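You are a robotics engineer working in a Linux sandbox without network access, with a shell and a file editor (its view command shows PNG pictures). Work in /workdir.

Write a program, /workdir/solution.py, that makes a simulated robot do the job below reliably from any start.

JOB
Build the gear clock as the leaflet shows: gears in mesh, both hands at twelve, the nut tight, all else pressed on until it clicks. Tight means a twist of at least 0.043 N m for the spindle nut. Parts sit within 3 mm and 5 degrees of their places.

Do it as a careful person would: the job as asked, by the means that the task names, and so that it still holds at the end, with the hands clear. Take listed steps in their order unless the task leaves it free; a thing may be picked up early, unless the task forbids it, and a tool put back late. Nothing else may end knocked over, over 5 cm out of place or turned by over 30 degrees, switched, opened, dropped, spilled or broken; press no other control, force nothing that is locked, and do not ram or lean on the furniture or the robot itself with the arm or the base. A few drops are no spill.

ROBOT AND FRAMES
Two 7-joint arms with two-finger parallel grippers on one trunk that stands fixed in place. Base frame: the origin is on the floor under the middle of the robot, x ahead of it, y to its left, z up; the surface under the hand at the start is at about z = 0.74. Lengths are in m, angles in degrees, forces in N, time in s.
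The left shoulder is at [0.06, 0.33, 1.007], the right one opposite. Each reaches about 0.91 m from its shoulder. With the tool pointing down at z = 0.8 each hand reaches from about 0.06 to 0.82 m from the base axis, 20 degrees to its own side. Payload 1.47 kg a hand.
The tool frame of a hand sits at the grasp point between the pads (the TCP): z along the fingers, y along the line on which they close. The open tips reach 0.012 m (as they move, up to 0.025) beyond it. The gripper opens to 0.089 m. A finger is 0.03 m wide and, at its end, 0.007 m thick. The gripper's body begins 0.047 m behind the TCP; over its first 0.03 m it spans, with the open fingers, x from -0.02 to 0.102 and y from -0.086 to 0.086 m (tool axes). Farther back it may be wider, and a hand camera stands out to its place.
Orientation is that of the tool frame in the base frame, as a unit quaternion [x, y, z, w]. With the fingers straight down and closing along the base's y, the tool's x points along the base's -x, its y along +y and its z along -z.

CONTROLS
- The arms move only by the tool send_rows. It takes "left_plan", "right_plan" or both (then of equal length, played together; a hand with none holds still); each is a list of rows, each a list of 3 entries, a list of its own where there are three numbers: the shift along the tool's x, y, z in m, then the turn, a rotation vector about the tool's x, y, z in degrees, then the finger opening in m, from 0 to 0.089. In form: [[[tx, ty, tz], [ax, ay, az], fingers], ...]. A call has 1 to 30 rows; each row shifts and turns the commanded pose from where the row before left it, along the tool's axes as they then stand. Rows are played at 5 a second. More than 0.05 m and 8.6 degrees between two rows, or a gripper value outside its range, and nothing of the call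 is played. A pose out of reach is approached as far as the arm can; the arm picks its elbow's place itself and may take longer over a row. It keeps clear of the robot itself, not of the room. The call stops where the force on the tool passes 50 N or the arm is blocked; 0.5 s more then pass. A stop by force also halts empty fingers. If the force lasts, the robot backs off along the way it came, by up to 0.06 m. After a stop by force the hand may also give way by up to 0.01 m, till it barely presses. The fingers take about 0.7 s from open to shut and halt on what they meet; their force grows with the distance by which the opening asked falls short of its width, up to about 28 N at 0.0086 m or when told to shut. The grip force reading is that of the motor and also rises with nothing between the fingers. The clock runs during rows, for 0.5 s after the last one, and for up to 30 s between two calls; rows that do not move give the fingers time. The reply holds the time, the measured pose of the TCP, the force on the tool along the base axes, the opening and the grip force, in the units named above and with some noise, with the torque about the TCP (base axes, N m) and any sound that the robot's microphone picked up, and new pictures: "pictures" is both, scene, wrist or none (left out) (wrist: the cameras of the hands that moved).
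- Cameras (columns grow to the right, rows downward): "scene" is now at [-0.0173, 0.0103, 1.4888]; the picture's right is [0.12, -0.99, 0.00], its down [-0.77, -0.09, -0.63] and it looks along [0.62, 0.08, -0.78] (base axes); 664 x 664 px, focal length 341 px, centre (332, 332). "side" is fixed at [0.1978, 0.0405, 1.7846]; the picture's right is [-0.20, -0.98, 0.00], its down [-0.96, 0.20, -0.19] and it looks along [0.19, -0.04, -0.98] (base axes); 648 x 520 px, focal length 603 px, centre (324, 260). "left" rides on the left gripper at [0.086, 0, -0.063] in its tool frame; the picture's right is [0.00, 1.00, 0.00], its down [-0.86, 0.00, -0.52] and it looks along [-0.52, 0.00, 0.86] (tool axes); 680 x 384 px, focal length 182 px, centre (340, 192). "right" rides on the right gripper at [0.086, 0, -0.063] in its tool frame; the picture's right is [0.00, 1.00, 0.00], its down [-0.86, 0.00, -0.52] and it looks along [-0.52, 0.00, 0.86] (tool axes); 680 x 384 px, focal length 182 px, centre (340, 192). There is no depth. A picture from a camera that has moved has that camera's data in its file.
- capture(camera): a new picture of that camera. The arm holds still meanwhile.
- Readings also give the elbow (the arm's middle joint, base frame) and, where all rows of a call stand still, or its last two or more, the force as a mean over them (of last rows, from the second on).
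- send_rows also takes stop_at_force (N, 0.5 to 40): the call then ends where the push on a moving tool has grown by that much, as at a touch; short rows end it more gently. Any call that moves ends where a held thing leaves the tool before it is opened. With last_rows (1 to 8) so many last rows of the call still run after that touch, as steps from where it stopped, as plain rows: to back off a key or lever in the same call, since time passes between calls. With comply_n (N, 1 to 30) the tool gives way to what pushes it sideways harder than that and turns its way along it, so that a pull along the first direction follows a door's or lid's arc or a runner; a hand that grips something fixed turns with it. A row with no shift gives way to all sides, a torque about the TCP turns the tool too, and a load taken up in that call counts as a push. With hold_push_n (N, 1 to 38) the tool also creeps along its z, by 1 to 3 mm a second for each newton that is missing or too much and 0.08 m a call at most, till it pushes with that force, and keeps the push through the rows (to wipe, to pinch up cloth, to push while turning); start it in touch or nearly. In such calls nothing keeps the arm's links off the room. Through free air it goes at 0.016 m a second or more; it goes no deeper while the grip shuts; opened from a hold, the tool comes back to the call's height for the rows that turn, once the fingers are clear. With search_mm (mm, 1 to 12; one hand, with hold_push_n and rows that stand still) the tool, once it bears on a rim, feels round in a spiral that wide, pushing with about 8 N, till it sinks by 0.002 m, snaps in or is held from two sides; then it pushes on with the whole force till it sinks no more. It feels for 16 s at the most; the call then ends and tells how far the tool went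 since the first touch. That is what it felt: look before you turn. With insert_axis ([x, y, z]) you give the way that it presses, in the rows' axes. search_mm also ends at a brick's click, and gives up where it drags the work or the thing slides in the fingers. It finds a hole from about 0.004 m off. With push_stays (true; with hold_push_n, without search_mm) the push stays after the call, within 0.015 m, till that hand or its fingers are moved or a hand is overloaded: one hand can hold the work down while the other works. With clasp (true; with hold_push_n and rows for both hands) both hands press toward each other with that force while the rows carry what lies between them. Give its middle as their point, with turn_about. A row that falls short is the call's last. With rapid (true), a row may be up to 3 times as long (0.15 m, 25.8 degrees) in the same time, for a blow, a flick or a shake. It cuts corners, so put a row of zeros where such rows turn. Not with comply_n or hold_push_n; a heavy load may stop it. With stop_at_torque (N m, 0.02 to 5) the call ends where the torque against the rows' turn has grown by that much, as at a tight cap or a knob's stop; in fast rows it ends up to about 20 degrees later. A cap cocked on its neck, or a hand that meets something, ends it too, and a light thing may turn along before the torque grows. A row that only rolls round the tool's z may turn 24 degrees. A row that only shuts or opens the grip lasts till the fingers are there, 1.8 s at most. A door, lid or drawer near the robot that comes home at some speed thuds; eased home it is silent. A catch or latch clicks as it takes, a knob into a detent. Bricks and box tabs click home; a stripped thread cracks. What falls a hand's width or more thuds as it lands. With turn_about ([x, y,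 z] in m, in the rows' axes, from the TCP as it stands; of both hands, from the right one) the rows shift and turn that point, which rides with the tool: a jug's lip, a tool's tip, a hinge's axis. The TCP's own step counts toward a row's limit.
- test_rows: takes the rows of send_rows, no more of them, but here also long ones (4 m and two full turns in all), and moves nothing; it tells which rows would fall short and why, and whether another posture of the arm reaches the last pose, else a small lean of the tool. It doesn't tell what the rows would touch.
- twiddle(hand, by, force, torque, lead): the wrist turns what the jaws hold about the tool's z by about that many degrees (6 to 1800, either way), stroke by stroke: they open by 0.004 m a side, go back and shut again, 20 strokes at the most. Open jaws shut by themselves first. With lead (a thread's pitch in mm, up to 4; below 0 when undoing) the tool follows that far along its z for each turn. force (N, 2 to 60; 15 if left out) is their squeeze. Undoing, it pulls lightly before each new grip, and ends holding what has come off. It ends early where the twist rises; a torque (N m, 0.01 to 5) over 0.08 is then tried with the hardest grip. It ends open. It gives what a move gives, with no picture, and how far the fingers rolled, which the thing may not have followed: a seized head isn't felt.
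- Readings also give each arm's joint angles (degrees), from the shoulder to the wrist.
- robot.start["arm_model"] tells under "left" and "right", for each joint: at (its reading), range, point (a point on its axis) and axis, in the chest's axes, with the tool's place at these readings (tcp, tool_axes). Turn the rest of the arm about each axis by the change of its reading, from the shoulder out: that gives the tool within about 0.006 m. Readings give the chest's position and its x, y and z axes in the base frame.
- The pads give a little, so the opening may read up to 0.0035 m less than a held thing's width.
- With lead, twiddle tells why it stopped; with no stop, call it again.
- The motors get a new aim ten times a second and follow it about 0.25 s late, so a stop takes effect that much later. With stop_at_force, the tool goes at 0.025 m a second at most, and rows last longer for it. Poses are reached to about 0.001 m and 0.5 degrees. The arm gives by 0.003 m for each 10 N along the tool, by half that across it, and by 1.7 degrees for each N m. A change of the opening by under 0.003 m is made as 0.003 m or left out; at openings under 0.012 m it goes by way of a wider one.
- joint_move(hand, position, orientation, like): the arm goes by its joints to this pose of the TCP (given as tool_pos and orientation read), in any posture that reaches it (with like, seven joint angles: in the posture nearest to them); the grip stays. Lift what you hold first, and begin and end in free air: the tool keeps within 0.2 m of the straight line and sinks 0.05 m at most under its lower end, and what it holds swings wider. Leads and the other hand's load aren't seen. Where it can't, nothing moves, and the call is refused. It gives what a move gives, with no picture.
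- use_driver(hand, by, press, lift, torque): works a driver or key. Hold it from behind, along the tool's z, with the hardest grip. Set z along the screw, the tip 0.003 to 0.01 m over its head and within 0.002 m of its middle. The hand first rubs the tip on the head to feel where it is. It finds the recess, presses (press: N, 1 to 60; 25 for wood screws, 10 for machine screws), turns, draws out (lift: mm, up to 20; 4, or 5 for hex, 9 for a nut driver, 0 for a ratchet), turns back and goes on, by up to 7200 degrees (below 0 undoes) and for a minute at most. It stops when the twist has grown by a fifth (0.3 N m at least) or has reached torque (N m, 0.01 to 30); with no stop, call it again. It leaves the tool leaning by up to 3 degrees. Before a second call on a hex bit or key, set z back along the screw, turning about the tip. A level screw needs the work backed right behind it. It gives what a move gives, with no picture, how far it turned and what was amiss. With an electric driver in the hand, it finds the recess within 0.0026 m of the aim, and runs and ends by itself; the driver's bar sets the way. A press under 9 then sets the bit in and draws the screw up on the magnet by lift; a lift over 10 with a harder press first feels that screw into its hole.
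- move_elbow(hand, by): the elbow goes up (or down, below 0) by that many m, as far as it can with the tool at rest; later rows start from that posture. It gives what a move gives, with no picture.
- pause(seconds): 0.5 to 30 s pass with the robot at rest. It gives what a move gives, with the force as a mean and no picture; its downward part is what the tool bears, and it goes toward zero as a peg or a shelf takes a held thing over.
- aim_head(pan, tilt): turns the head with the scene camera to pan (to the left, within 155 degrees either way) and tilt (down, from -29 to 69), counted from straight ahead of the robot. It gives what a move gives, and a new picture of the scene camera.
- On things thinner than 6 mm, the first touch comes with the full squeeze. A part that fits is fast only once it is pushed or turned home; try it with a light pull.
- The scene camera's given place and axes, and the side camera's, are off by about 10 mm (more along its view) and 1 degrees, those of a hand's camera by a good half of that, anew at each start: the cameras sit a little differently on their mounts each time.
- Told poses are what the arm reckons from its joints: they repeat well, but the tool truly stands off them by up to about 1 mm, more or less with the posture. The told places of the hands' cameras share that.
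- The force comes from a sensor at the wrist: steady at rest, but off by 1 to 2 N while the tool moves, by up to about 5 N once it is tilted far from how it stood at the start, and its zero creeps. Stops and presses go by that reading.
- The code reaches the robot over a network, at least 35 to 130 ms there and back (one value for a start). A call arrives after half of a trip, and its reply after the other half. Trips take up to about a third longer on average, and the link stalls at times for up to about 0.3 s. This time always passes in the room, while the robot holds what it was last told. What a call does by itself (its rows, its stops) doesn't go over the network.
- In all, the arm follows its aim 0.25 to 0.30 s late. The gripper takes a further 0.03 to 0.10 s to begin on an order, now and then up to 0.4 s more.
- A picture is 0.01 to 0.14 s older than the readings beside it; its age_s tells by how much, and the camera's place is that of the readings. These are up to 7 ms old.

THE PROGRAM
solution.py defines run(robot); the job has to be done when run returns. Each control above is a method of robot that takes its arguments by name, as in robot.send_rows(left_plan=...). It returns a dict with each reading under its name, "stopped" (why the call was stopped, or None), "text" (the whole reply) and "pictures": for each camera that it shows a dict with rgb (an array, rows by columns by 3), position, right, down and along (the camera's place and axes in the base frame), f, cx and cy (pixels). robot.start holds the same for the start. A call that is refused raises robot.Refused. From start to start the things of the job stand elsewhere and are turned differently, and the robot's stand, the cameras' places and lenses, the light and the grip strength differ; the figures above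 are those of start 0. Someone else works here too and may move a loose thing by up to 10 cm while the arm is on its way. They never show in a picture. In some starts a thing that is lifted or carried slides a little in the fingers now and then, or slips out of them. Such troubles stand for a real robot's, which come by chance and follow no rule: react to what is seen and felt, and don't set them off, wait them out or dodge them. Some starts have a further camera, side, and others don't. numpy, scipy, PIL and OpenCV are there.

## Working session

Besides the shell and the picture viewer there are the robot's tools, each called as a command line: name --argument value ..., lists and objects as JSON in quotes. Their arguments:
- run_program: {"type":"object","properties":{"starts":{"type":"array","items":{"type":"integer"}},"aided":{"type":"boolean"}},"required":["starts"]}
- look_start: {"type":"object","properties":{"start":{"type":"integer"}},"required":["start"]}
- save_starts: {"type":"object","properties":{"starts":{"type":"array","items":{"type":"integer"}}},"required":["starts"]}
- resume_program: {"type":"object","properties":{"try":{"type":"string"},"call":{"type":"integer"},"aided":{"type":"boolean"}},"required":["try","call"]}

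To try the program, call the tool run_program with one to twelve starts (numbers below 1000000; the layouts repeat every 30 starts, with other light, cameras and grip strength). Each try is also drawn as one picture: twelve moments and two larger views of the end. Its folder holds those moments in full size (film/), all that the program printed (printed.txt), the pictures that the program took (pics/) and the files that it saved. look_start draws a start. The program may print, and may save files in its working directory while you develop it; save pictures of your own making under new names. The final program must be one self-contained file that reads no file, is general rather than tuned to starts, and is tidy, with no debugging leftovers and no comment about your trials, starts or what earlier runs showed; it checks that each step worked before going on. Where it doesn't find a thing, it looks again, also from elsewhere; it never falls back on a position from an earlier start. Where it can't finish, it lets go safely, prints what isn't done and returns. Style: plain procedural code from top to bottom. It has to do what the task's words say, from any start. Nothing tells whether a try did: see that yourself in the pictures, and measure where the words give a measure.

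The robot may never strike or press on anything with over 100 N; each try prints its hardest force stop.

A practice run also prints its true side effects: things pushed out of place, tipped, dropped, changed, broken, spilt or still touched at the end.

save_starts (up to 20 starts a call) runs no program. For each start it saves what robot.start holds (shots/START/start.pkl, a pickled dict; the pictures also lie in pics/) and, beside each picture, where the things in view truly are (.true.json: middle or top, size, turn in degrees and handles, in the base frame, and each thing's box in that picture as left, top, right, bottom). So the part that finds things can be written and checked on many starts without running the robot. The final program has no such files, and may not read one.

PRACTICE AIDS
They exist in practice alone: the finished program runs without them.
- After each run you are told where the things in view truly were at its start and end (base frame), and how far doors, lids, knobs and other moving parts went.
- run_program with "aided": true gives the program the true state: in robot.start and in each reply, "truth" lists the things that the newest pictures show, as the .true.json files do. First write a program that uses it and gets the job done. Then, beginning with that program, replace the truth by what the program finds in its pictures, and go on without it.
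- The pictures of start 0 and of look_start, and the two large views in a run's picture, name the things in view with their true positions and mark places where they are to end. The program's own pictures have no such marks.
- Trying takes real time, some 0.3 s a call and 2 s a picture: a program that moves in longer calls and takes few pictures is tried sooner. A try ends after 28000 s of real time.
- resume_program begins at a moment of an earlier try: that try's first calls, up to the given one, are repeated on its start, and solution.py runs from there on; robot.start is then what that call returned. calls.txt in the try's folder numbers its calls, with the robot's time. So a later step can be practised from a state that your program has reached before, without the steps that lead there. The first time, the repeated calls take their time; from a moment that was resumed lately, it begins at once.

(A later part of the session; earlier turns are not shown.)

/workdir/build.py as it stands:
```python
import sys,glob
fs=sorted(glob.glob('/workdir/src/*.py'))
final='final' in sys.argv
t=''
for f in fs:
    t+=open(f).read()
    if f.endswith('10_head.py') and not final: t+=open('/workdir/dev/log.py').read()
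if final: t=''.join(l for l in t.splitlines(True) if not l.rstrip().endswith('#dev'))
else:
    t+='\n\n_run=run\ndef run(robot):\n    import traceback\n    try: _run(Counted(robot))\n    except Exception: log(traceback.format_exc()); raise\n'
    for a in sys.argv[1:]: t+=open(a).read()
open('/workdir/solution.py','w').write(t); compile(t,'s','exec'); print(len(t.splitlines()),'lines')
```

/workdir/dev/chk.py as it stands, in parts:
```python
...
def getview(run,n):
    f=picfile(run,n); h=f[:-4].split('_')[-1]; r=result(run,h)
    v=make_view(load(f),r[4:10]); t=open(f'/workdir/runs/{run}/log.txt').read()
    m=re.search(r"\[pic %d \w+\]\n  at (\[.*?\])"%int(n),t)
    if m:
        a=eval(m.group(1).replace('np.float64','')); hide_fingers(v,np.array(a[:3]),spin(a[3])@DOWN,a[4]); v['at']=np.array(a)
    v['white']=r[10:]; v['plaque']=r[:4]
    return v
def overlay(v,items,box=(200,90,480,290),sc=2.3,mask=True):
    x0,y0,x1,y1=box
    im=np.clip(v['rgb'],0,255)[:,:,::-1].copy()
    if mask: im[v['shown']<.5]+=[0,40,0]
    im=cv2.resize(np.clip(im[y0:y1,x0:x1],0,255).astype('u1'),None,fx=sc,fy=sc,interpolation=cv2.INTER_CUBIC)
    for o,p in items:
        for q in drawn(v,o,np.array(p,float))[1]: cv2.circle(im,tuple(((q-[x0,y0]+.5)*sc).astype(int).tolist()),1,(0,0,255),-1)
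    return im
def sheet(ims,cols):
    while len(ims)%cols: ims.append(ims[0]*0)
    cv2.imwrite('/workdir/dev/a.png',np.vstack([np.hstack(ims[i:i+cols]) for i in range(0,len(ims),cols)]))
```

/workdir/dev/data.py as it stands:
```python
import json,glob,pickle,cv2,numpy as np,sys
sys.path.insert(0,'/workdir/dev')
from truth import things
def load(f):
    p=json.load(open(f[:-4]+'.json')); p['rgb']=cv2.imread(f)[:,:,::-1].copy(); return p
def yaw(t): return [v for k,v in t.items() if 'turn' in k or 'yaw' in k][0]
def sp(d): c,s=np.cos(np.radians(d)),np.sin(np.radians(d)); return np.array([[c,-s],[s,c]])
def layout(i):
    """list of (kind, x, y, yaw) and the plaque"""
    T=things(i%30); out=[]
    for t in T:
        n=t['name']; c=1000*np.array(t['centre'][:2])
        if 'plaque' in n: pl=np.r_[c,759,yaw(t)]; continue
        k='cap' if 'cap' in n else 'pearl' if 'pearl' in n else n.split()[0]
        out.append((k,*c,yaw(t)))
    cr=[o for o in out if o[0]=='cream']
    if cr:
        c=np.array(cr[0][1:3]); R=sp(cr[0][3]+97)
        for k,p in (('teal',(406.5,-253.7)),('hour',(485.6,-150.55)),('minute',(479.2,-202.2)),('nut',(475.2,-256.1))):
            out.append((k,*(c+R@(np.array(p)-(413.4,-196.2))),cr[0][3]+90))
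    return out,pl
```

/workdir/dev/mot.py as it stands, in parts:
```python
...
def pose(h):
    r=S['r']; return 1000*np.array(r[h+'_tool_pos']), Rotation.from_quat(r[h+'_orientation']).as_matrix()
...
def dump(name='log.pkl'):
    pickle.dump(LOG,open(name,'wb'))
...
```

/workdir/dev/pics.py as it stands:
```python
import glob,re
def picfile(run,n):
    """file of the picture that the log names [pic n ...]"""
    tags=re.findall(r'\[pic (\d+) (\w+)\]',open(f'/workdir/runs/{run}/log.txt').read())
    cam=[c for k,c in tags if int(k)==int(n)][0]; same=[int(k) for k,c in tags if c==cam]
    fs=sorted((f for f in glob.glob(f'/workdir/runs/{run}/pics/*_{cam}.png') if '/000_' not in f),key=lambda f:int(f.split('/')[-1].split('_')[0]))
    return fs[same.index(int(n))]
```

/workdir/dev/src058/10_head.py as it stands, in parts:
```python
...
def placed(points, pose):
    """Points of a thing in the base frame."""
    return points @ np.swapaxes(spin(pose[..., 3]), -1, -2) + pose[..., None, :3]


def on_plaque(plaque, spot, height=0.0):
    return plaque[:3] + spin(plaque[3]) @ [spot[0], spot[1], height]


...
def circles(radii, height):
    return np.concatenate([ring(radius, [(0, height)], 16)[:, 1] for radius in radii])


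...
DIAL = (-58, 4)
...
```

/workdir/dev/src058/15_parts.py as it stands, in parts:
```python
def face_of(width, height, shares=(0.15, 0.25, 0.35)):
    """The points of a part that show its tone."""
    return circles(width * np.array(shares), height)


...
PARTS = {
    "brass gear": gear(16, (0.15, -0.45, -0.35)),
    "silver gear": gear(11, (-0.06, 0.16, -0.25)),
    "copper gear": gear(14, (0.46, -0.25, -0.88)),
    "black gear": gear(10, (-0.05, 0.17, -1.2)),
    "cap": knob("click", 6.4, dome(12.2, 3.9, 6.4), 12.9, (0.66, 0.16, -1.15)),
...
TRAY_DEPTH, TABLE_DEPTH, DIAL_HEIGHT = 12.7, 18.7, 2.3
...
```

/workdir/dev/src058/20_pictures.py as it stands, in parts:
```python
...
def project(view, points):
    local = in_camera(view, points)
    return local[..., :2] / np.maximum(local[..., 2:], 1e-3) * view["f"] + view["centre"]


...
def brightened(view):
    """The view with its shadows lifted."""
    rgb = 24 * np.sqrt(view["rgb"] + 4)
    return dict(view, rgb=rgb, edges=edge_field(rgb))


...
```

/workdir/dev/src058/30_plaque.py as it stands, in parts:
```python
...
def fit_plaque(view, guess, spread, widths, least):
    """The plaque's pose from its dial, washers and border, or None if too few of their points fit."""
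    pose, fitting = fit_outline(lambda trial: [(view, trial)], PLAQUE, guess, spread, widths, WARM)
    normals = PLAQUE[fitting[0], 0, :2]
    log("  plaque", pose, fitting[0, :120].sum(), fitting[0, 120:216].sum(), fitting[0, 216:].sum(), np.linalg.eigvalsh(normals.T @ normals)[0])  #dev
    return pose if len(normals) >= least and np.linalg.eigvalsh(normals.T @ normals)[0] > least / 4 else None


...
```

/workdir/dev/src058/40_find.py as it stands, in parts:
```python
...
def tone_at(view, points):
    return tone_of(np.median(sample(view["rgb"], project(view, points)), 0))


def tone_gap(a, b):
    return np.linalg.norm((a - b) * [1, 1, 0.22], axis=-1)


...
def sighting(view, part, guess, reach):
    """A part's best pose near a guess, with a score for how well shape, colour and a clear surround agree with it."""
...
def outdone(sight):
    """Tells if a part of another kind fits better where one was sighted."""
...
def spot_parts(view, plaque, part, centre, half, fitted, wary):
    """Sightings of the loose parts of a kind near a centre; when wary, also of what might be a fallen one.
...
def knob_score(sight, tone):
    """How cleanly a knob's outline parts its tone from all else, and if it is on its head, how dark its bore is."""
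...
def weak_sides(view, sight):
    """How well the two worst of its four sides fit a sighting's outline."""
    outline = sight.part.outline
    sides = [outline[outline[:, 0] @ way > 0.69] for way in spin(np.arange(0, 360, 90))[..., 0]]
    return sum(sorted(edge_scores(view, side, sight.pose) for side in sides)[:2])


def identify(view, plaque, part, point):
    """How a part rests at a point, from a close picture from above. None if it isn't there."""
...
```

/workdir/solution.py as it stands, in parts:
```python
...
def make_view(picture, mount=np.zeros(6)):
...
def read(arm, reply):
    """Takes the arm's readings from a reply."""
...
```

```bash
cd /workdir && cat src/20_pictures.py; grep -n "pearl" src/*.py | head -20
```

```text
# Pictures

def make_view(picture, mount=np.zeros(6)):
    u, _, v = np.linalg.svd(np.array([picture["right"], picture["down"], picture["along"]]).T)
    rgb = cv2.GaussianBlur(picture["rgb"].astype(np.float32), (0, 0), 0.5)
    view = dict(told_eye=1000 * np.array(picture["position"]), told_axes=u @ v, f=picture["f"],
                centre=np.array([picture["cx"], picture["cy"]]) - 0.5, rgb=rgb, edges=edge_field(rgb),
                shown=np.pad(np.ones(np.subtract(rgb.shape[:2], 8), np.float32), 4))
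    return mounted(view, mount)


def mounted(view, mount):
    """The view with its camera shifted and turned on its mount."""
    axes = view["told_axes"]
    return dict(view, eye=view["told_eye"] + axes @ mount[:3], axes=axes @ turned(mount[3:]))


def tilted(view, centre, tilt):
    """The view in the frame of a thing that is tilted about a centre, by angles about x and y."""
    back = turned([*tilt, 0]).T
    return dict(view, eye=centre + back @ (view["eye"] - centre), axes=back @ view["axes"])


def in_camera(view, points):
    return (points - view["eye"]) @ view["axes"]


def project(view, points):
    local = in_camera(view, points)
    return local[..., :2] / np.maximum(local[..., 2:], 1e-3) * view["f"] + view["centre"]


def in_picture(view, pixels):
    return sample(view["shown"], pixels) > 0.5


def brightened(view):
    """The view with its shadows lifted."""
    rgb = 24 * np.sqrt(view["rgb"] + 4)
    return dict(view, rgb=rgb, edges=edge_field(rgb))


def tip_length(gap):
    """How far the fingertips stand beyond the TCP at an opening."""
    return np.interp(gap, [0, 10, 30, 40, 60, 89], [24.3, TIP, TIP, 24.2, 20.9, 11.7])


def hide_fingers(view, tool, axes, gap):
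    """Marks what the fingers cover as not shown."""
    tip = tip_length(gap) + 1
    for side in (-1, 1):
        for thickness, end in ((9, tip), (16, tip - 14)):
            corners = np.array([[x, side * (gap / 2 + y), z]
                                for x in (-16, 16) for y in (-0.3, thickness) for z in (end, -45)])
            hull = cv2.convexHull(np.round(8 * project(view, tool + corners @ axes.T)).astype(np.int32))
            cv2.fillConvexPoly(view["shown"], hull, 0, shift=3)
    return view


def sample(image, pixels):
    """Bilinear samples of an image at any array of pixel positions."""
    flat = np.clip(pixels, -9, 9999).astype(np.float32).reshape(-1, 2)
    padded = np.zeros((-(-len(flat) // 1024) * 1024, 2), np.float32)
    padded[:len(flat)] = flat
    values = cv2.remap(image, padded.reshape(-1, 1024, 2), None, cv2.INTER_LINEAR, borderMode=cv2.BORDER_REPLICATE)
    return values.reshape((-1,) + image.shape[2:])[:len(flat)].reshape(pixels.shape[:-1] + image.shape[2:])


def level_grid(centre, half, step):
    """A square of points at the height of its centre."""
    shifts = step * np.arange(-(half // step), half // step + 1)
    return centre[:3] + np.stack(np.meshgrid(shifts, shifts, [0], indexing="ij"), -1)[:, :, 0]


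def drawn(view, outline, poses):
    """Of each rib the point that the camera sees against the background, its pixel and the normal there."""
    out, ribs = outline[:, 0], outline[:, 1:]
    eye = (view["eye"] - poses[..., :3])[..., None, :] @ spin(poses[..., 3])
    sight = eye - ribs[:, 0]
    outward = (ribs * out[:, None]).sum(-1) * sight[..., 2:] - ribs[..., 2] * (out * sight).sum(-1, keepdims=True)
    points = ribs[np.arange(len(ribs)), outward.argmax(-1)]
    pixels = project(view, placed(points, poses))
    along = unit(project(view, placed(points + 0.1 * np.cross(UP, out), poses)) - pixels)
    return points, pixels, along[..., ::-1] * [-1, 1]


def find_edges(view, pixels, normals, reach, tint=None):
    """Offsets along the normals to the nearest clear edge, and which of them are clear."""
    steps = np.arange(-reach - 1, reach + 1.01, 0.25)
    colours = sample(view["rgb"], pixels[:, None] + steps[:, None] * normals[:, None])
    change = colours[:, :-4] - colours[:, 4:]
    strength = np.linalg.norm(change, axis=-1) if tint is None else change @ tint
    steps = steps[2:-2]
    best = (strength * np.exp(-0.5 * (steps / reach) ** 2))[:, 2:-2].argmax(1) + 2
    peak = strength[np.arange(len(best)), best]
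    weight = np.clip(strength - 0.6 * peak[:, None], 0, None) * (abs(steps - steps[best, None]) < 1.3)
    offsets = (weight * steps).sum(1) / (weight.sum(1) + 1e-9)
    return offsets, (peak > 8) & in_picture(view, pixels)


def fit_outline(scene, outline, start, spread, widths, tint=None, prior=None, swell=0.001):
    """Fits parameters so that an outline lies on the edges in the pictures.

    scene(parameters) lists (view, pose) pairs; spread is the width of the prior for each parameter, and swell that
    for the pixels by which blur makes the thing look larger or smaller; widths: how far each round looks for edges.
    Returns the parameters and, per pair, which outline points lie on an edge.
    """
    values, spread = np.r_[start, 0.0], np.r_[spread, swell]
    prior = values if prior is None else np.r_[prior, 0.0]
    for reach in widths:
        matches = []
        for view, pose in scene(values[:-1]):
            points, pixels, normals = drawn(view, outline, pose)
            offsets, clear = find_edges(view, pixels, normals, reach, tint)
            matches.append((points, pixels + offsets[:, None] * normals, normals, clear))

        def misses(trial):
            return np.concatenate([((project(view, placed(points, pose)) - found) * normals).sum(1) + trial[-1]
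                                   for (view, pose), (points, found, normals, _) in zip(scene(trial[:-1]), matches)])

        clear = np.concatenate([match[3] for match in matches])
        scale = max(0.35, reach / 4)
        miss = misses(values)
        slope = np.stack([(misses(values + step) - miss) / 1e-3 for step in 1e-3 * np.eye(len(values))], 1)
        slope[~clear] = 0
        change = np.zeros(len(values))
        for _ in range(4):
            weight = 0.3 / (scale ** 2 + (miss + slope @ change) ** 2)
            change = -np.linalg.solve(slope.T @ (slope * weight[:, None]) + np.diag(spread ** -2),
                                      slope.T @ (weight * miss) + (values - prior) / spread ** 2)
        values = values + change
    return values[:-1], (clear & (abs(misses(values)) < 0.6)).reshape(len(matches), -1)


def edge_field(rgb):
    """Per pixel, the edge's direction as a doubled angle, with a length that nears 1 for strong edges."""
    gx, gy = cv2.Scharr(rgb, -1, 1, 0) / 23, cv2.Scharr(rgb, -1, 0, 1) / 23
    field = np.stack([(gx * gx - gy * gy).sum(-1), 2 * (gx * gy).sum(-1)], -1)
    strength = np.sqrt(np.linalg.norm(field, axis=-1, keepdims=True))
    return (unit(field) * strength / (strength + 12)).astype(np.float32)


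def edge_scores(view, outline, poses, blur=0.3):
    """For each pose, how well the outline lies on edges of its own direction."""
    field = cv2.GaussianBlur(view["edges"], (0, 0), blur)
    _, pixels, normals = drawn(view, outline, poses)
    x, y = normals[..., 0], normals[..., 1]
    found = sample(field, pixels)
    shown = in_picture(view, pixels)
    agreement = (found[..., 0] * (x * x - y * y) + found[..., 1] * 2 * x * y) * shown
    return agreement.sum(-1) / np.maximum(shown.sum(-1), 0.6 * len(outline))


def around(pose, reach, step, turns=(0,)):
    shifts = np.arange(-reach, reach + 1e-6, step)
    return pose + np.array([[x, y, 0, turn] for turn in turns for x in shifts for y in shifts])
src/15_parts.py:74:    "pearl": knob("click", 6.05, dome(14.1, 5.9, 6.05), 11.7, (0.03, 0.08, -0.3)),
src/15_parts.py:98:    steps += [make_step("pearl", DIAL + 47 * spin(angle)[:2, 0], 7.8, 2.3) for angle in (90, 0, -90, 180)]
```

```bash
cd /workdir && cat dev/t93.py | head -40; cat dev/log.py; sed -n 1,200p src/30_plaque.py | grep -n "^def " ; grep -n "def track_plaque" -A22 src/*.py; grep -h "identify \|closed\|doubtful" runs/05[0-7]_*/log.txt | wc -l
```

```text
from chk import *
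import pickle
R=pickle.load(open('feat.pkl','rb'))
def auc(a,b): return (np.subtract.outer(a,b)>0).mean()
def weak(view,p,pose):
    sides=[p.outline[p.outline[:,0]@way>0.69] for way in spin(np.arange(0,360,90))[...,0]]
    return sum(sorted(edge_scores(view,s,pose) for s in sides)[:2])
for o in R:
    if o['name']=='cap' and o['again']>.5 or o['again']>.6: o['w']=o['wb']=1; continue
    v=getview(o['run'],o['pic']); part=PARTS[o['name']]; p=[q for q in [part]+part.fallen if q.lean==o['lean']][0]
    s=sighting(v,p,o['pose'],1.25); o['w']=weak(v,p,s.pose); o['wb']=weak(brightened(v),p,s.pose)
for k in ('w','wb'):
    print(k)
    for kind in ('cap','pearl','nut','cream','pink','brown','teal'):
        fn=lambda o:o['again']+.5*o[k]-.25
        a=np.array([fn(o) for o in R if kind in o['name'] and o['label']]); b=np.array([fn(o) for o in R if kind in o['name'] and not o['label']])
        print('  %-6s auc %.3f'%(kind,auc(a,b)),len(a),len(b),' miss/false at',*['%.2f:%d/%d'%(t,(a<t).sum(),(b>t).sum()) for t in (0,.15,.2,.25,.3,.36)])
print([(o['pic'],round(o['again'],2),round(o['w'],2),round(o['wb'],2)) for o in R if o['run']=='047_start24' and o['name']=='teal rose' and o['pic']<2200])


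np.set_printoptions(suppress=True, linewidth=220, precision=2)
CALLS=[0]
def log(*a):
    with open('log.txt', 'a') as f: print(*[round(float(x), 2) if isinstance(x, (float, np.floating)) else x for x in a], file=f)
class Counted:
    def __init__(s,r): s.r=r; s.start=r.start; s.Refused=r.Refused
    def __getattr__(s,n):
        def f(**k):
            CALLS[0]+=1
            r=getattr(s.r,n)(**k)
            if n=='capture': log('  [pic',CALLS[0],k['camera']+']')
            return r
        return f
5:def spot_plaque(view, centre, half):
29:def fit_plaque(view, guess, spread, widths, least):
37:def see_plaque(view, near, height_spread):
45:def fit_mount(sightings, height):
src/60_ready.py:65:def track_plaque(job, view):
src/60_ready.py-66-    """Updates the plaque's pose if a picture shows it about where it was."""
src/60_ready.py-67-    pose = fit_plaque(view, job.plaque, [3, 3, 1, 1], [6, 4, 3, 2, 1.5, 1.5], 72)
src/60_ready.py-68-    if pose is None or apart(pose, job.plaque) > 3 or abs(pose[3] - job.plaque[3]) > 1:
src/60_ready.py-69-        return False
src/60_ready.py-70-    job.plaque = pose
src/60_ready.py-71-    return True
src/60_ready.py-72-
src/60_ready.py-73-
src/60_ready.py-74-def refind_plaque(job, arm):
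src/60_ready.py-75-    """Looks for a plaque that is no longer where it was."""
src/60_ready.py-76-    log("REFIND plaque")  #dev
src/60_ready.py-77-    for turn in (0, 40, 70):
src/60_ready.py-78-        place = within_reach(arm, job.plaque, 640)
src/60_ready.py-79-        travel(job, arm, place, easy_yaw(arm, place) + turn * arm.side, 150)
src/60_ready.py-80-        pose = see_plaque(look(arm), job.plaque[:3], 1)
src/60_ready.py-81-        if pose is not None:
src/60_ready.py-82-            job.plaque = pose
src/60_ready.py-83-            return True
src/60_ready.py-84-        if turn:
src/60_ready.py-85-            search_with_head(job)
src/60_ready.py-86-    return False
src/60_ready.py-87-
34
```

```bash
cd /workdir && python3 build.py >/dev/null; cat dev/chk.py; cat > dev/t100.py <<'E'
import sys,json,glob,numpy as np,cv2
exec(open('/workdir/solution.py').read())
def log(*a): print(*[round(float(x), 2) if isinstance(x, (float, np.floating)) else x for x in a])
def gv(run,n):
    f=glob.glob(f'/workdir/runs/{run}/pics/{n:03d}_*.png')[0]
    d=json.load(open(f[:-4]+'.json')); d['rgb']=cv2.imread(f)[...,::-1]
    return make_view(d)
run='058_start107'
plaque=np.array([527,-27,757.,0])
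E
grep -n "def look\b" -A14 src/*.py; grep -n "white" src/*.py; grep -h "plaque \[" runs/057_start101/log.txt | tail -2; grep -n "turned" runs/057_start101/*.txt | head -2; grep RESULT runs/057_start101/log.txt
```

```text
import sys,re; sys.path.insert(0,'/workdir/dev')
for f in ('10_head','15_parts','20_pictures','30_plaque','40_find'): exec(open(f'/workdir/src/{f}.py').read())
from data import *
from pics import picfile
np.set_printoptions(suppress=True, linewidth=220, precision=2)
def log(*a): print(*a)
def result(run,h):
    l=[l for l in open(f'/workdir/runs/{run}/log.txt') if l.startswith('RESULT '+h)][-1]
    return np.array(eval(l[l.index('['):]))
def getview(run,n):
    f=picfile(run,n); h=f[:-4].split('_')[-1]; r=result(run,h)
    v=make_view(load(f),r[4:10]); t=open(f'/workdir/runs/{run}/log.txt').read()
    m=re.search(r"\[pic %d \w+\]\n  at (\[.*?\])"%int(n),t)
    if m:
        a=eval(m.group(1).replace('np.float64','')); hide_fingers(v,np.array(a[:3]),spin(a[3])@DOWN,a[4]); v['at']=np.array(a)
    v['white']=r[10:]; v['plaque']=r[:4]
    return v
def overlay(v,items,box=(200,90,480,290),sc=2.3,mask=True):
    x0,y0,x1,y1=box
    im=np.clip(v['rgb'],0,255)[:,:,::-1].copy()
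    if mask: im[v['shown']<.5]+=[0,40,0]
    im=cv2.resize(np.clip(im[y0:y1,x0:x1],0,255).astype('u1'),None,fx=sc,fy=sc,interpolation=cv2.INTER_CUBIC)
    for o,p in items:
        for q in drawn(v,o,np.array(p,float))[1]: cv2.circle(im,tuple(((q-[x0,y0]+.5)*sc).astype(int).tolist()),1,(0,0,255),-1)
    return im
def sheet(ims,cols):
    while len(ims)%cols: ims.append(ims[0]*0)
    cv2.imwrite('/workdir/dev/a.png',np.vstack([np.hstack(ims[i:i+cols]) for i in range(0,len(ims),cols)]))
src/50_motion.py:107:def look(arm):
src/50_motion.py-108-    view = make_view(arm.robot.capture(camera=arm.name)["pictures"][arm.name], arm.mount)
src/50_motion.py-109-    log("  at", arm.at.tolist() + [yaw_of(arm.axes), arm.gap], "lean", elbow_lean(arm))  #dev
src/50_motion.py-110-    return hide_fingers(dict(view, white=arm.white), arm.at, arm.axes, arm.gap)
src/50_motion.py-111-
src/50_motion.py-112-
src/50_motion.py-113-def within_reach(arm, point, reach):
src/50_motion.py-114-    """The point, drawn toward the shoulder if it lies farther from it than the reach."""
src/50_motion.py-115-    way = point[:2] - arm.shoulder
src/50_motion.py-116-    return np.r_[arm.shoulder + unit(way) * min(np.linalg.norm(way), reach), point[2]]
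src/50_motion.py-117-
src/50_motion.py-118-
src/50_motion.py-119-def yaw_choices(arm, point):
src/50_motion.py-120-    """The yaws that the wrist allows over a point with the camera not beyond it."""
src/50_motion.py-121-    return arm.side * np.arange(arm.side * bearing(point[:2] - arm.shoulder) + 20, 121)
src/40_find.py:51:    alike = np.exp(-(tone_gap(tones - view["white"], part.tone) / 0.3) ** 2)
src/40_find.py:64:    gap = tone_gap(tone_of(sample(cv2.blur(view["rgb"], (5, 5)), pixels)) - view["white"], part.tone)
src/40_find.py:100:    if "CANDS" in globals(): CANDS.append((part, pose, score, tone - view["white"], crowded))  #dev
src/40_find.py:101:    score -= 0.6 * tone_gap(tone - view["white"], part.tone) + 0.8 * max(0, crowded - 0.25)
src/40_find.py:104:    return SimpleNamespace(view=view, part=part, pose=pose, score=score, tone=tone - view["white"], slope=STILL[:2])
src/50_motion.py:8:                          white=None, park=None, held=None, source=None, lost_at=None, clicked=False, vacated=[])
src/50_motion.py:110:    return hide_fingers(dict(view, white=arm.white), arm.at, arm.axes, arm.gap)
src/60_ready.py:116:    arm.white = tone_at(sightings[0][0], on_plaque(job.plaque, DIAL) + circles([22, 28], DIAL_HEIGHT))
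src/60_ready.py:117:    log("RESULT", arm.name, job.plaque.tolist() + arm.mount.tolist() + arm.white.tolist())  #dev
  plaque [567.65  65.07 758.   160.93] 64 2 173 103.28
  plaque [567.88  65.39 757.99 160.93] 75 1 204 99.9
RESULT right [589.340150873957, 62.614846944373866, 758.100006963409, 162.61268756592256, -1.770722583869101, 5.730649359015415, -1.6222398800529758, -0.016861242277372165, -0.3389839140437081, 0.33704399425427534, -8.153915405273438e-05, -0.0002841949462890625, 5.560380935668945]
RESULT left [588.5826208884158, 62.84090207929892, 757.800000019241, 162.68511614537135, -6.0814457254672165, 3.629097473172442, 3.8128587045534856, -0.10044176790137546, -0.6956872074479418, 0.1863570596547254, -6.628036499023438e-05, -0.0004191398620605469, 5.560274124145508]
```

```bash
cd /workdir && cat > dev/t100.py <<'E'
from chk import *
import json,glob
def gv(run,n,mount=np.zeros(6)):
    f=glob.glob(f'/workdir/runs/{run}/pics/{n:03d}_*.png')[0]
    d=json.load(open(f[:-4]+'.json')); d['rgb']=cv2.imread(f)[...,::-1].copy()
    return make_view(d,mount)
run='058_start107'
plaque=np.array([527,-27,758.,-89.])
v=gv(run,15); white=tone_at(v,on_plaque(plaque,DIAL)+circles([22,28],DIAL_HEIGHT)); print(white)
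part=PARTS['pearl']; items=[]; ims=[]
for n in (404,408,412,416,421,524,532):
    v=gv(run,n); v['white']=white
    pl=fit_plaque(v,plaque,[6,6,3,2],[10,8,6,4,3,2,1.5,1.5],72); print(n,pl)
    if pl is None: pl=plaque
    s=spot_parts(v,pl,part,np.array([572,40,758.]),110,[],True)
    if n in (408,412,421,532):
        s=identify(v,pl,part,np.array([570,43,760.]))
        print('  ->',s and (s.pose,s.score,s.tone))
        if s: 
            c=project(v,s.pose[:3]).astype(int); ims.append(overlay(v,[(s.part.outline,s.pose)],(c[0]-40,max(0,c[1]-40),c[0]+40,max(0,c[1]-40)+80),4))
sheet(ims,4)
E
cd dev && python3 t100.py
```

```text
[ 0.17 -0.2   5.17]
  plaque [528.54 -28.72 762.55 -88.83] 79 0 117 93.97624649821674
404 [528.54 -28.72 762.55 -88.83]
   spotted [532.43 -17.42 764.85   0.  ] 0.18812650551338436 0
   spotted [550.27 -14.01 764.85 131.3 ] 0.29202288406434196 62
   spotted [569.25  -0.28 764.85  59.94] 0.35436439234397166 62
   spotted [505.68  -9.81 764.85  69.25] 0.32522430795795365 62
   spotted [559.95  -4.96 764.85 -57.33] 0.22596550265247148 62
   spotted [518.75 -16.75 764.85 159.75] 0.3114827517937597 62
   spotted [550.82  73.14 764.85 218.22] 0.2815742636586176 62
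   spotted [611.16  29.86 762.55 -70.99] 0.15135215976984806 62
   spotted [570.18  58.72 764.85 134.04] 0.26491833052618496 62
   spotted [570.98  38.95 764.85 146.59] 0.4202057660661128 62
   spotted [571.17  38.86 764.85 148.49] 0.4442966851540341 62
   spotted [518.43 -16.82 764.85 155.18] 0.3206846259537834 62
   spotted [525.17  77.57 764.85   2.31] 0.23132469145887627 62
   spotted [532.44 -17.45 764.85   0.  ] 0.1905686822065299 0
   spotted [549.22 -15.53 764.85  38.05] 0.2814619525165132 62
   spotted [569.25  -0.29 764.85  59.91] 0.35441804346252576 62
  plaque [526.88 -29.96 762.98 -89.  ] 68 1 136 72.04948225408911
408 [526.88 -29.96 762.98 -89.  ]
   spotted [489.43   8.07 765.28  42.2 ] 0.3502853208726176 62
   spotted [569.76  -1.56 765.28  58.2 ] 0.292199897252635 62
   spotted [536.24 -19.03 765.28  10.27] 0.3321396575106177 62
   spotted [638.89 158.03 750.28 -90.43] 0.2917131974715386 62
   spotted [638.91 126.39 750.28 -91.25] 0.27297984000097786 62
   spotted [548.99 -16.42 765.28  31.72] 0.2941326922963553 62
   spotted [558.56  68.61 765.28 -88.09] 0.33087246765544265 62
   spotted [570.56  39.55 765.28 227.01] 0.36188530183609185 62
   spotted [569.6   59.89 765.28 -60.56] 0.18655738227750607 62
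   spotted [570.5   39.74 765.28 229.54] 0.3457026353973369 62
   spotted [536.27 -19.02 765.28  10.18] 0.331449160301935 62
   spotted [550.95 -14.53 765.28 122.98] 0.31010450403529544 62
   spotted [501.42  -8.09 765.28 -28.28] 0.2733639290793435 62
   spotted [558.54  68.58 765.28 -89.57] 0.32927429324983204 62
   spotted [569.78  -1.6  765.28  61.34] 0.31014495984386914 62
   identify [568.74  37.57 759.28 -42.13] 0.31905225993991304 62 [0.97 0.5  1.2  1.  ]
   closed 0.2262763600383707
  -> (array([568.74,  37.57, 765.28, -42.13]), np.float64(0.2262763600383707), array([-0.03,  0.1 ,  0.12], dtype=float32))
  plaque [527.62 -30.04 762.99 -89.  ] 53 2 129 65.40124849686138
412 [527.62 -30.04 762.99 -89.  ]
   spotted [576.18  47.99 765.29 151.49] 0.31170505020286976 62
   spotted [507.01 -13.4  765.29  69.37] 0.4109681654251433 62
   spotted [535.92 -21.9  765.29   7.97] 0.30210605451477457 62
   spotted [517.43 -20.04 765.29 138.26] 0.2355863346613995 62
   spotted [563.37 -11.2  765.29  45.62] 0.2228767289620033 62
   spotted [642.97 131.88 750.29 267.22] 0.42692784101705805 62
   spotted [550.93 -18.54 765.29  28.67] 0.2545065649917476 62
   spotted [603.29  86.86 762.99 -28.8 ] 0.18421600760472012 62
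   spotted [567.92  37.87 765.29  -0.  ] 0.36957774017464656 0
   spotted [580.91  30.3  765.29 -89.61] 0.24915675655301175 62
   spotted [571.2   42.19 765.29 238.29] 0.36585592705950976 62
   spotted [642.95 132.69 750.29 -92.1 ] 0.43795814214549506 62
   spotted [571.19  53.6  765.29 205.94] 0.30561730833576295 62
   spotted [534.87 -22.   765.29   6.9 ] 0.29297629938675307 62
   spotted [654.47 138.51 750.29 -36.16] 0.2544863377515745 62
   spotted [551.39 -15.85 765.29 -63.29] 0.28339804258934304 62
   identify [567.48  38.64 765.29 -35.51] 0.29741773359241264 62 [0.85 0.31 0.99 0.91]
   closed 0.3056468175122389
  -> (array([567.48,  38.64, 765.29, -35.51]), np.float64(0.3056468175122389), array([-0.02,  0.11,  0.03], dtype=float32))
  plaque [528.16 -29.03 762.91 -88.92] 110 0 201 133.40960854830215
416 [528.16 -29.03 762.91 -88.92]
   spotted [566.68  60.37 765.21 -85.67] 0.3090897024937511 62
   spotted [490.49  -3.37 765.21 116.76] 0.27210511796623704 62
   spotted [491.05  -2.77 765.21 121.82] 0.23118568045040877 62
   spotted [611.   -31.28 762.91 269.45] 0.1861252933853106 62
   spotted [515.96 -16.29 765.21  -0.  ] 0.17883073519536857 0
   spotted [481.08  12.39 765.21 -54.35] 0.2404762146733464 62
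   spotted [481.57  46.25 765.21  60.4 ] 0.20475381462977418 62
   spotted [545.64 -14.4  765.21 194.13] 0.2750056461069075 62
   spotted [555.84  -7.3  765.21 118.73] 0.2783736708596959 62
   spotted [529.48  78.45 765.21 185.41] 0.20520458319426238 62
   spotted [564.71  55.48 765.21  54.49] 0.36550247544181796 62
   spotted [513.43 -13.34 765.21  -0.  ] 0.18289774197844394 72
   spotted [573.77  38.18 765.21  97.28] 0.24887231449317265 62
   spotted [569.9   12.51 765.21 147.45] 0.302615153300356 62
   spotted [496.75  59.4  765.21  -0.  ] 0.1473244458104372 0
   spotted [632.34 140.9  750.21 208.34] 0.3405830864095115 62
  plaque [527.2  -29.67 762.81 -89.05] 75 0 123 84.79133285054716
421 [527.2  -29.67 762.81 -89.05]
   spotted [488.39   9.66 765.11 -49.03] 0.36309215523824734 62
   spotted [530.86 -18.   765.11 166.22] 0.27754554825385497 62
   spotted [568.99  -0.63 765.11  58.06] 0.24196477931674135 62
   spotted [549.9  -13.62 765.11 121.98] 0.29365797257115955 62
   spotted [642.4  131.15 750.11 -90.07] 0.23981061852380145 62
   spotted [516.71 -15.44 765.11 142.89] 0.340971918695706 62
   spotted [569.24  37.39 765.11   0.  ] 0.36250481130747103 0
   spotted [548.63  76.58 765.11 -32.82] 0.2543317126886734 62
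   spotted [576.16  48.33 765.11 231.27] 0.27066286692432096 62
   spotted [556.57 104.51 750.11 264.28] 0.20531505543440326 62
   spotted [569.76  37.87 765.11   0.  ] 0.36419107998430245 0
   spotted [547.57 -15.24 765.11  29.84] 0.318805483152132 62
   spotted [530.67 -17.89 765.11 167.82] 0.2571319510858839 62
   spotted [487.28  11.43 765.11 -52.87] 0.2597121231756682 62
   spotted [570.01   1.94 765.11 161.75] 0.2617718402530086 62
   spotted [638.88 131.02 750.11 -91.55] 0.2887569775162383 62
   identify [569.7   37.05 759.11 -41.3 ] 0.4672562249371469 62 [1.14 0.58 1.39 1.15]
   closed 0.6394128565118583
  -> (array([569.7 ,  37.05, 765.11, -41.3 ]), np.float64(0.6394128565118583), array([-0.03,  0.1 ,  0.02], dtype=float32))
  plaque [528.41 -28.91 762.8  -89.02] 116 0 187 143.5915236466381
524 [528.41 -28.91 762.8  -89.02]
   spotted [491.61  -2.58 765.1  119.72] 0.25976317950431277 62
   spotted [614.28  -8.53 762.8  -73.8 ] 0.14573452064893339 62
   spotted [609.96  50.98 762.8  -57.66] 0.12864758452797342 62
   spotted [611.79 -45.78 762.8  -57.39] 0.254738325391982 62
   spotted [480.9   21.6  765.1   94.03] 0.19578783936249355 62
   spotted [674.21 120.93 750.1  198.77] 0.14714921146559926 62
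   spotted [480.62  35.8  765.1   77.28] 0.2275094437332248 62
   spotted [461.81 104.92 750.1  -81.22] 0.23284310881160825 62
   spotted [562.57  -5.85 765.1  212.66] 0.2685898863791636 62
   spotted [518.   -18.18 765.1  159.79] 0.29555324497741736 62
   spotted [576.87  16.38 765.1   -0.  ] 0.2961973332985471 0
   spotted [567.5   45.66 765.1  -32.34] 0.3864148902790195 62
   spotted [462.29 104.84 750.1  -81.33] 0.2143004979330937 62
   spotted [518.22 -18.07 765.1  162.57] 0.26722084620907605 62
   spotted [562.57  -5.9  765.1  212.72] 0.2675128479677935 62
  plaque [528.58 -28.76 762.65 -88.86] 72 0 117 89.79209469872012
532 [528.58 -28.76 762.65 -88.86]
   spotted [550.48 -14.05 764.95 131.03] 0.27355786880143274 62
   spotted [506.83 -10.73 764.95  71.58] 0.37288110480283754 62
   spotted [569.48  -0.5  764.95  58.87] 0.34328888119106593 62
   spotted [536.17 -18.46 764.95 178.74] 0.19021577973481574 62
   spotted [566.47  44.03 764.95  58.7 ] 0.3805243392268537 62
   spotted [561.81  67.44 764.95 153.19] 0.293124419361134 62
   spotted [547.7   75.19 764.95 -27.95] 0.2666925861902094 62
   spotted [611.47  32.06 762.65  63.75] 0.1200537055044087 62
   spotted [507.77  65.07 764.95 -75.58] 0.2416950066426125 62
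   spotted [581.76  10.56 764.95  60.78] 0.5794110684943544 62
   spotted [581.79  10.54 764.95  61.96] 0.5813897897992159 62
   spotted [566.65  44.05 764.95  61.88] 0.3959042100068762 62
   spotted [515.43  74.08 764.95 -49.72] 0.3302971794040199 62
   spotted [534.41 -18.67 764.95 176.37] 0.18732139851101426 62
   spotted [518.37 -16.96 764.95 153.87] 0.33962984110285005 62
   spotted [527.97  77.78 764.95 190.22] 0.20182950338223637 62
   identify [570.57  47.74 758.95 166.17] 0.32498001455433423 62 [1.03 0.47 1.12 1.17]
   closed 0.34267662692789247
  -> (array([570.57,  47.74, 764.95, 166.17]), np.float64(0.34267662692789247), array([-0.03,  0.1 , -0.04], dtype=float32))
```

View /workdir/dev/a.png

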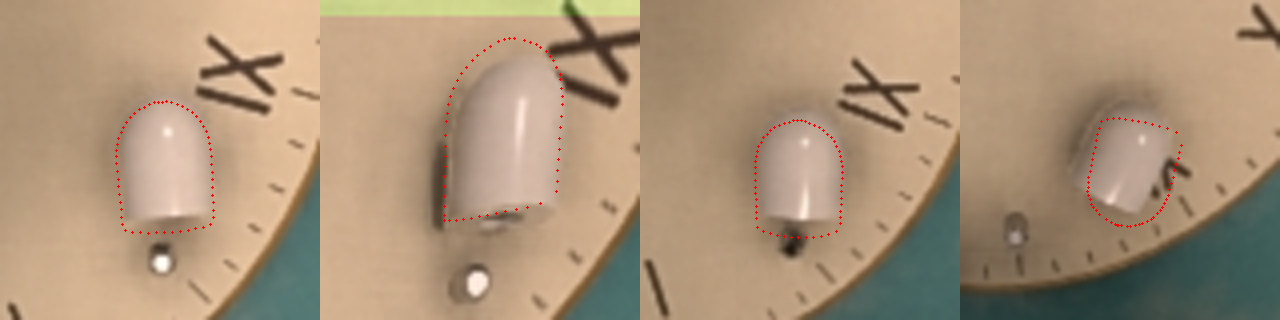

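```bash
cd /workdir/dev; cat > t101.py <<'E'
from chk import *
import pickle
from multiprocessing import Pool
R=[o for o in pickle.load(open('feat.pkl','rb')) if o['name'] in ('cap','pearl')]
def f(o):
    try:
        v=getview(o['run'],o['pic']); part=PARTS[o['name']]; p=[q for q in [part]+part.fallen if q.lean==o['lean']][0]
        s=sighting(v,p,o['pose'],1.25); tone=tone_at(v,placed(face_of(part.width,0.7*part.height,(0.25,0.35)),s.pose))
        return dict(name=o['name'],label=o['label'],run=o['run'],pic=o['pic'],pose=s.pose,lean=o['lean'],s=s.score,w=weak_sides(brightened(v),s),k=knob_score(s,tone),out=outdone(s),gap=tone_gap(s.tone,part.tone))
    except Exception as e: return None
with Pool(6) as P: F=[x for x in P.map(f,R) if x]
pickle.dump(F,open('feat2.pkl','wb'))
def auc(a,b): return (np.subtract.outer(a,b)>0).mean()
for kind in ('cap','pearl'):
  for kw in (0,.2,.4,.6,1):
    fn=lambda o:(o['s']+.5*o['w']-.25+kw*(o['k']-.6))*(.3 if o['out'] else 1)
    a=np.array([fn(o) for o in F if kind==o['name'] and o['label']]); b=np.array([fn(o) for o in F if kind==o['name'] and not o['label']])
    print(kind,kw,'auc %.3f'%auc(a,b),len(a),len(b),*['%.2f:%d/%d'%(t,(a<t).sum(),(b>t).sum()) for t in (0,.1,.15,.2,.25,.3,.36)])
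E
timeout 400 python3 t101.py; nproc
```

```text
cap 0 auc 0.798 421 10 0.00:0/10 0.10:0/10 0.15:0/10 0.20:1/10 0.25:2/8 0.30:3/8 0.36:4/8
cap 0.2 auc 0.790 421 10 0.00:0/10 0.10:0/10 0.15:0/10 0.20:0/10 0.25:0/10 0.30:0/10 0.36:3/10
cap 0.4 auc 0.784 421 10 0.00:0/10 0.10:0/10 0.15:0/10 0.20:0/10 0.25:0/10 0.30:0/10 0.36:1/10
cap 0.6 auc 0.778 421 10 0.00:0/10 0.10:0/10 0.15:0/10 0.20:0/10 0.25:0/10 0.30:0/10 0.36:0/10
cap 1 auc 0.769 421 10 0.00:0/10 0.10:0/10 0.15:0/10 0.20:0/10 0.25:0/10 0.30:0/10 0.36:0/10
pearl 0 auc 0.964 350 193 0.00:2/152 0.10:3/76 0.15:3/53 0.20:3/30 0.25:3/25 0.30:5/23 0.36:7/22
pearl 0.2 auc 0.964 350 193 0.00:2/136 0.10:3/67 0.15:3/44 0.20:3/32 0.25:3/26 0.30:3/24 0.36:5/24
pearl 0.4 auc 0.964 350 193 0.00:3/125 0.10:3/60 0.15:3/40 0.20:3/35 0.25:3/31 0.30:3/26 0.36:4/24
pearl 0.6 auc 0.964 350 193 0.00:3/105 0.10:3/56 0.15:3/42 0.20:3/35 0.25:3/31 0.30:3/29 0.36:3/26
pearl 1 auc 0.964 350 193 0.00:3/99 0.10:3/51 0.15:3/46 0.20:3/36 0.25:3/34 0.30:3/31 0.36:3/29
2
```

```bash
cd /workdir; for s in 110 112; do grep -v "send_rows$\|capture$" runs/058_start$s/calls.txt | head -20; ls runs/058_start$s/pics | grep png | sort -n | tr '\n' ' ' | sed 's/.png//g; s/_left/L/g; s/_right/R/g'; echo; done; sed -n 1,200p src/50_motion.py
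```

```text
2 3.3 s move_elbow
4 6.5 s joint_move
6 10.3 s move_elbow
8 14.1 s joint_move
46 68.4 s aim_head
000L 000R 000_scene 000_side 015R 017R 020R 022R 024R 027R 033R 041L 043L 046L 048L 050L 053L 056_scene 061L 063L 065L 068L 070L 072L 079L 082L 085L 098L 111L 124L 126L 139L 146L 154L 156L 169L 199L 207L 210L 222L 233L 240L 242L 255L 261L 269L 271L 283L 294L 310L 313L 325L 335L 353L 355L 367L 377L 391L 396R 398R 410R 423R 445R 447R 459R 472R 493R 495R 507R 523R 549R 551R 563R 573R 594R 596R 607R 619R 634R 637R 639R 651R 658R 676R 689R 695R 705R 715R 718R 720R 732R 738R 744R 781R 820R 864R 922R 924R 936R 942R 957R 959R 970R 977R 992R 994R 1005R 1015R 1029R 1031R 1043R 1056R 
2 3.6 s move_elbow
4 7.8 s joint_move
6 10.8 s move_elbow
8 14.2 s joint_move
000L 000R 000_scene 000_side 015R 017R 019R 022R 024R 026R 033R 041L 043L 045L 048L 050L 052L 059L 062L 065L 079L 091L 104L 106L 120L 132L 144L 147L 160L 169L 181L 183L 195L 207L 218L 220L 232L 240L 244L 248L 251L 265L 269L 273L 276L 289L 300L 314L 317L 330L 337L 352L 355L 368L 378L 392L 395L 415L 434L 446L 453L 470L 475R 483L 485L 491R 503R 513R 541R 543R 545R 557R 564R 593R 595R 597R 618L 630L 636L 661R 663R 665R 685L 697L 706L 734R 736R 738R 750R 760R 788R 803R 809R 812R 817L 819L 821L 824L 829R 835L 840R 842R 853R 859R 877R 879R 881R 892R 902R 912R 955R 1005R 1043R 1103R 1105R 1107R 1109R 1120R 1130R 1145R 1147R 1149R 1161R 1167R 1182R 1184R 1195R 1205R 1222R 1224R 1226R 1237R 1247R 1263R 1276R 


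# Moving an arm

def make_arm(robot, name, side):
    """An arm's state. at, axes: its pose as read; aim, aim_axes: as commanded; held: a part's pose in its hand."""
    arm = SimpleNamespace(robot=robot, name=name, side=side, shoulder=np.array([60, 330 * side]), mount=np.zeros(6),
                          white=None, park=None, held=None, source=None, lost_at=None, clicked=False, vacated=[])
    read(arm, robot.start)
    arm.aim, arm.aim_axes, arm.opening = arm.at, arm.axes, min(arm.gap, 89)
    return arm


def read(arm, reply):
    """Takes the arm's readings from a reply."""
    arm.at = 1000 * np.array(reply[arm.name + "_tool_pos"])
    arm.axes = Rotation.from_quat(reply[arm.name + "_orientation"]).as_matrix()
    arm.gap = 1000 * reply[arm.name + "_finger_gap"]
    arm.force = np.array(reply[arm.name + "_force"])
    arm.twist = reply[arm.name + "_moment"][2]
    arm.joints = reply[arm.name + "_joint angles"]
    arm.elbow = 1000 * np.array(reply[arm.name + "_elbow"])
    arm.stopped = reply.get("stopped")
    heard = str(reply.get("heard"))
    if "snap" in heard or "pop" in heard:
        arm.clicked = heard.rfind("snap") > heard.rfind("pop")
    if "left the tool" in str(arm.stopped):
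        arm.lost_at = arm.at
    if reply.get("heard") or (arm.stopped and "as much as was asked" not in arm.stopped): log("   !!", reply.get("heard"), arm.stopped)  #dev


def play(arm, rows, **options):
    plan = [[(shift / 1000).tolist(), turn.tolist(), arm.opening / 1000] for shift, turn in rows]
    read(arm, arm.robot.send_rows(**{arm.name + "_plan": plan}, **options))


def facing(yaw):
    """Tool axes with the fingers straight down; at yaw 0 the camera is on the robot's side."""
    return spin(yaw) @ DOWN


def yaw_of(axes):
    return bearing(-axes[:, 0])


def glide(arm, goal, axes=None, step=40, turn_step=8, rest=1, **options):
    """Moves the tool on a straight line and keeps track of the commanded pose. Tells if it ran to the end."""
    start, start_axes = arm.aim, arm.aim_axes
    way = np.asarray(goal, float) - start
    turn = STILL if axes is None else turn_of(start_axes.T @ axes)
    count = max(1, int(np.ceil(max(np.linalg.norm(way) / step, np.linalg.norm(turn) / turn_step))))
    rows = [((start_axes @ turned(turn * i / count)).T @ way / count, turn / count) for i in range(count)]
    rows += [(STILL, STILL)] * rest
    share = 1
    for first in range(0, len(rows), 30):
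        play(arm, rows[first:first + 30], **options)
        if arm.stopped and "row's line" not in arm.stopped:
            arm.aim, arm.aim_axes = arm.at, arm.axes
            return False
        if arm.stopped:
            whole, done = np.r_[way, turn], np.r_[arm.at - start, turn_of(start_axes.T @ arm.axes)]
            share = np.clip(done @ whole / (whole @ whole + 1e-9), -1, 1)
            break
    arm.aim, arm.aim_axes = start + share * way, start_axes @ turned(share * turn)
    return not arm.stopped


def go(arm, goal, yaw=None):
    """Moves through free air, by the short way round the robot's side. Tells if the tool got there."""
    axes = arm.aim_axes if yaw is None else facing(yaw)
    if yaw is not None and abs(yaw - yaw_of(arm.aim_axes)) > 170:
        glide(arm, (arm.aim + goal) / 2, facing((yaw + yaw_of(arm.aim_axes)) / 2), rest=0)
    for _ in range(3):
        glide(arm, goal, axes, step=40 if arm.held is None else 18)
        miss = turn_of(axes.T @ arm.axes)
        if np.linalg.norm(arm.at - goal) < 3 and np.linalg.norm(miss) < 2:
            arm.aim, arm.aim_axes = arm.aim + 0.3 * (arm.at - arm.aim), arm.aim_axes @ turned(0.3 * miss)
            return True
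        log("   go short", arm.name, goal, arm.at, miss, arm.joints)  #dev
        play(arm, [(STILL, STILL)] * 3)
        arm.aim, arm.aim_axes = arm.at, arm.axes
    return False


def centre_on(arm, goal):
    """Nudges the tool until it is read to stand over a point."""
    for _ in range(4):
        if apart(goal, arm.at) < 0.35:
            break
        glide(arm, arm.aim + 0.8 * np.r_[(goal - arm.at)[:2], 0])


def set_fingers(arm, opening):
    arm.opening = opening
    play(arm, [(STILL, STILL)] * 2)


def lower(arm, level, force, step=1):
    """Goes straight down to a height, or until the push has grown by a force. Tells if it met something."""
    return not glide(arm, with_height(arm.aim, level), step=step, rest=0, stop_at_force=force)


def tips_level(arm):
    return arm.at[2] - tip_length(arm.gap)


def look(arm):
    view = make_view(arm.robot.capture(camera=arm.name)["pictures"][arm.name], arm.mount)
    log("  at", arm.at.tolist() + [yaw_of(arm.axes), arm.gap], "lean", elbow_lean(arm))  #dev
    return hide_fingers(dict(view, white=arm.white), arm.at, arm.axes, arm.gap)


def within_reach(arm, point, reach):
    """The point, drawn toward the shoulder if it lies farther from it than the reach."""
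    way = point[:2] - arm.shoulder
    return np.r_[arm.shoulder + unit(way) * min(np.linalg.norm(way), reach), point[2]]


def yaw_choices(arm, point):
    """The yaws that the wrist allows over a point with the camera not beyond it."""
    return arm.side * np.arange(arm.side * bearing(point[:2] - arm.shoulder) + 20, 121)


def easy_yaw(arm, point):
    """A yaw that keeps the camera on the robot's side and the wrist away from its limit."""
    return arm.side * max(0, arm.side * bearing(point[:2] - arm.shoulder) + 40)


def elbow_lean(arm):
    """How far the elbow stands to the side of the line from the shoulder to the tool."""
    return (spin(-bearing(arm.at[:2] - arm.shoulder)) @ (arm.elbow - with_height(arm.shoulder, 0)))[1]


def raise_elbow(arm):
    before = arm.at, elbow_lean(arm), arm.joints  #dev
    read(arm, arm.robot.move_elbow(hand=arm.name, by=0.15))
    arm.aim, arm.aim_axes = arm.at, arm.axes
    log("  elbow", arm.name, "moved", arm.at - before[0], "lean", before[1], elbow_lean(arm), before[2], arm.joints)  #dev


def unwind(arm, place):
    """Draws the arm back to a place, in a posture with the elbow up and room to turn the wrist."""
    yaw = easy_yaw(arm, place)
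    if arm.joints[6] < 0:
        go(arm, arm.aim, yaw)
        raise_elbow(arm)
        go(arm, place, yaw)
    else:
        go(arm, place, -40 * arm.side)
    log("before", arm.at, arm.joints)  #dev
    read(arm, arm.robot.joint_move(hand=arm.name, position=(place / 1000).tolist(),
                                   orientation=Rotation.from_matrix(facing(yaw)).as_quat().tolist(),
                                   like=[bearing(place[:2] - arm.shoulder) * -arm.side, -40, 0, 148, 0, 70, -135]))
    arm.aim, arm.aim_axes = arm.at, arm.axes
    log("unwound", arm.at, arm.joints)  #dev
```

```bash
cd /workdir; grep -l "!!.*\(50 N\|force on the tool\|passed\)" runs/0[3-5]*/log.txt | head -30; grep -h "!!" runs/0[3-5]*/log.txt | sed 's/[0-9.]\+/N/g' | cut -c1-170 | sort | uniq -c | sort -rn | head -30; grep -h "pressed" runs/04[06]_*/log.txt | awk '{gsub(/[][]/," "); print int($4/5)*5}' | sort -n | uniq -c
```

```text
runs/032_start2/log.txt
runs/036_start22/log.txt
runs/036_start28/log.txt
runs/036_start29/log.txt
runs/037_start40/log.txt
runs/037_start50/log.txt
runs/038_start10/log.txt
runs/038_start28/log.txt
runs/039_start22/log.txt
runs/040_start71/log.txt
runs/045_start3/log.txt
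runs/046_start74/log.txt
runs/049_start85/log.txt
runs/049_start88/log.txt
runs/057_start120/log.txt
   1117    !! snap None
    119    !! None stopped in row N (right hand): the torque grew by the amount asked; the commanded pose is now the measured one
     52    !! pop None
     46    !! None stopped in row N (right hand): the held thing left the tool; the commanded pose is now the measured one
     46    !! None stopped in row N (left hand): the held thing left the tool; the commanded pose is now the measured one
     23    !! None stopped in row N (right hand): the force on the tool passed its limit at N N (the readings are from after the stop); the commanded pose is now the measured one
     13    !! thud stopped in row N (right hand): the held thing left the tool; the commanded pose is now the measured one
     11    !! snap stopped in row N (left hand): the force on the tool changed by as much as was asked; the commanded pose now lies on the row's line, as far along as the tool go
     10    !! None stopped in row N (right hand): the arm was blocked; the commanded pose is now the measured one
     10    !! None stopped in row N (left hand): the torque grew by the amount asked; the commanded pose is now the measured one
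      8    !! thud None
      3    !! None stopped in row N (right hand): the arm was blocked (forearm on something outside); the commanded pose is now the measured one
      2    !! thud, thud, thud None
      2    !! thud, thud None
      2    !! thud stopped in row N (left hand): the held thing left the tool; the commanded pose is now the measured one
      2    !! None stopped in row N (left hand): the force on the tool passed its limit at N N (the readings are from after the stop); the commanded pose is now the measured one
      1    !! pop, thud None
      4 0
     76 5
     88 10
     77 15
     58 20
     22 25
```

```bash
cd /workdir; python3 - <<'E'
import re
for s in (110,112):
    L=[l.split() for l in open(f'runs/058_start{s}/calls.txt')]
    caps=[(int(l[0]),float(l[1])) for l in L if l[3]=='capture']
    print(s,[(a,b-a) for (a,_),(b,_) in zip(caps,caps[1:]) if b-a>19])
E
ls runs/058_start110/film; cat runs/058_start110/printed.txt
```

```text
110 [(142, 27), (379, 21), (426, 20), (475, 25), (523, 20), (689, 36), (725, 37), (762, 43), (805, 57)]
112 [(462, 27), (511, 28), (543, 20), (581, 24), (649, 27), (701, 28), (850, 42), (892, 48), (940, 37), (977, 59)]
00_0s.png
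01_49s.png
02_87s.png
03_147s.png
04_240s.png
05_371s.png
06_513s.png
07_710s.png
08_879s.png
09_1086s.png
10_1275s.png
11_1540s.png
The clock is built.
```

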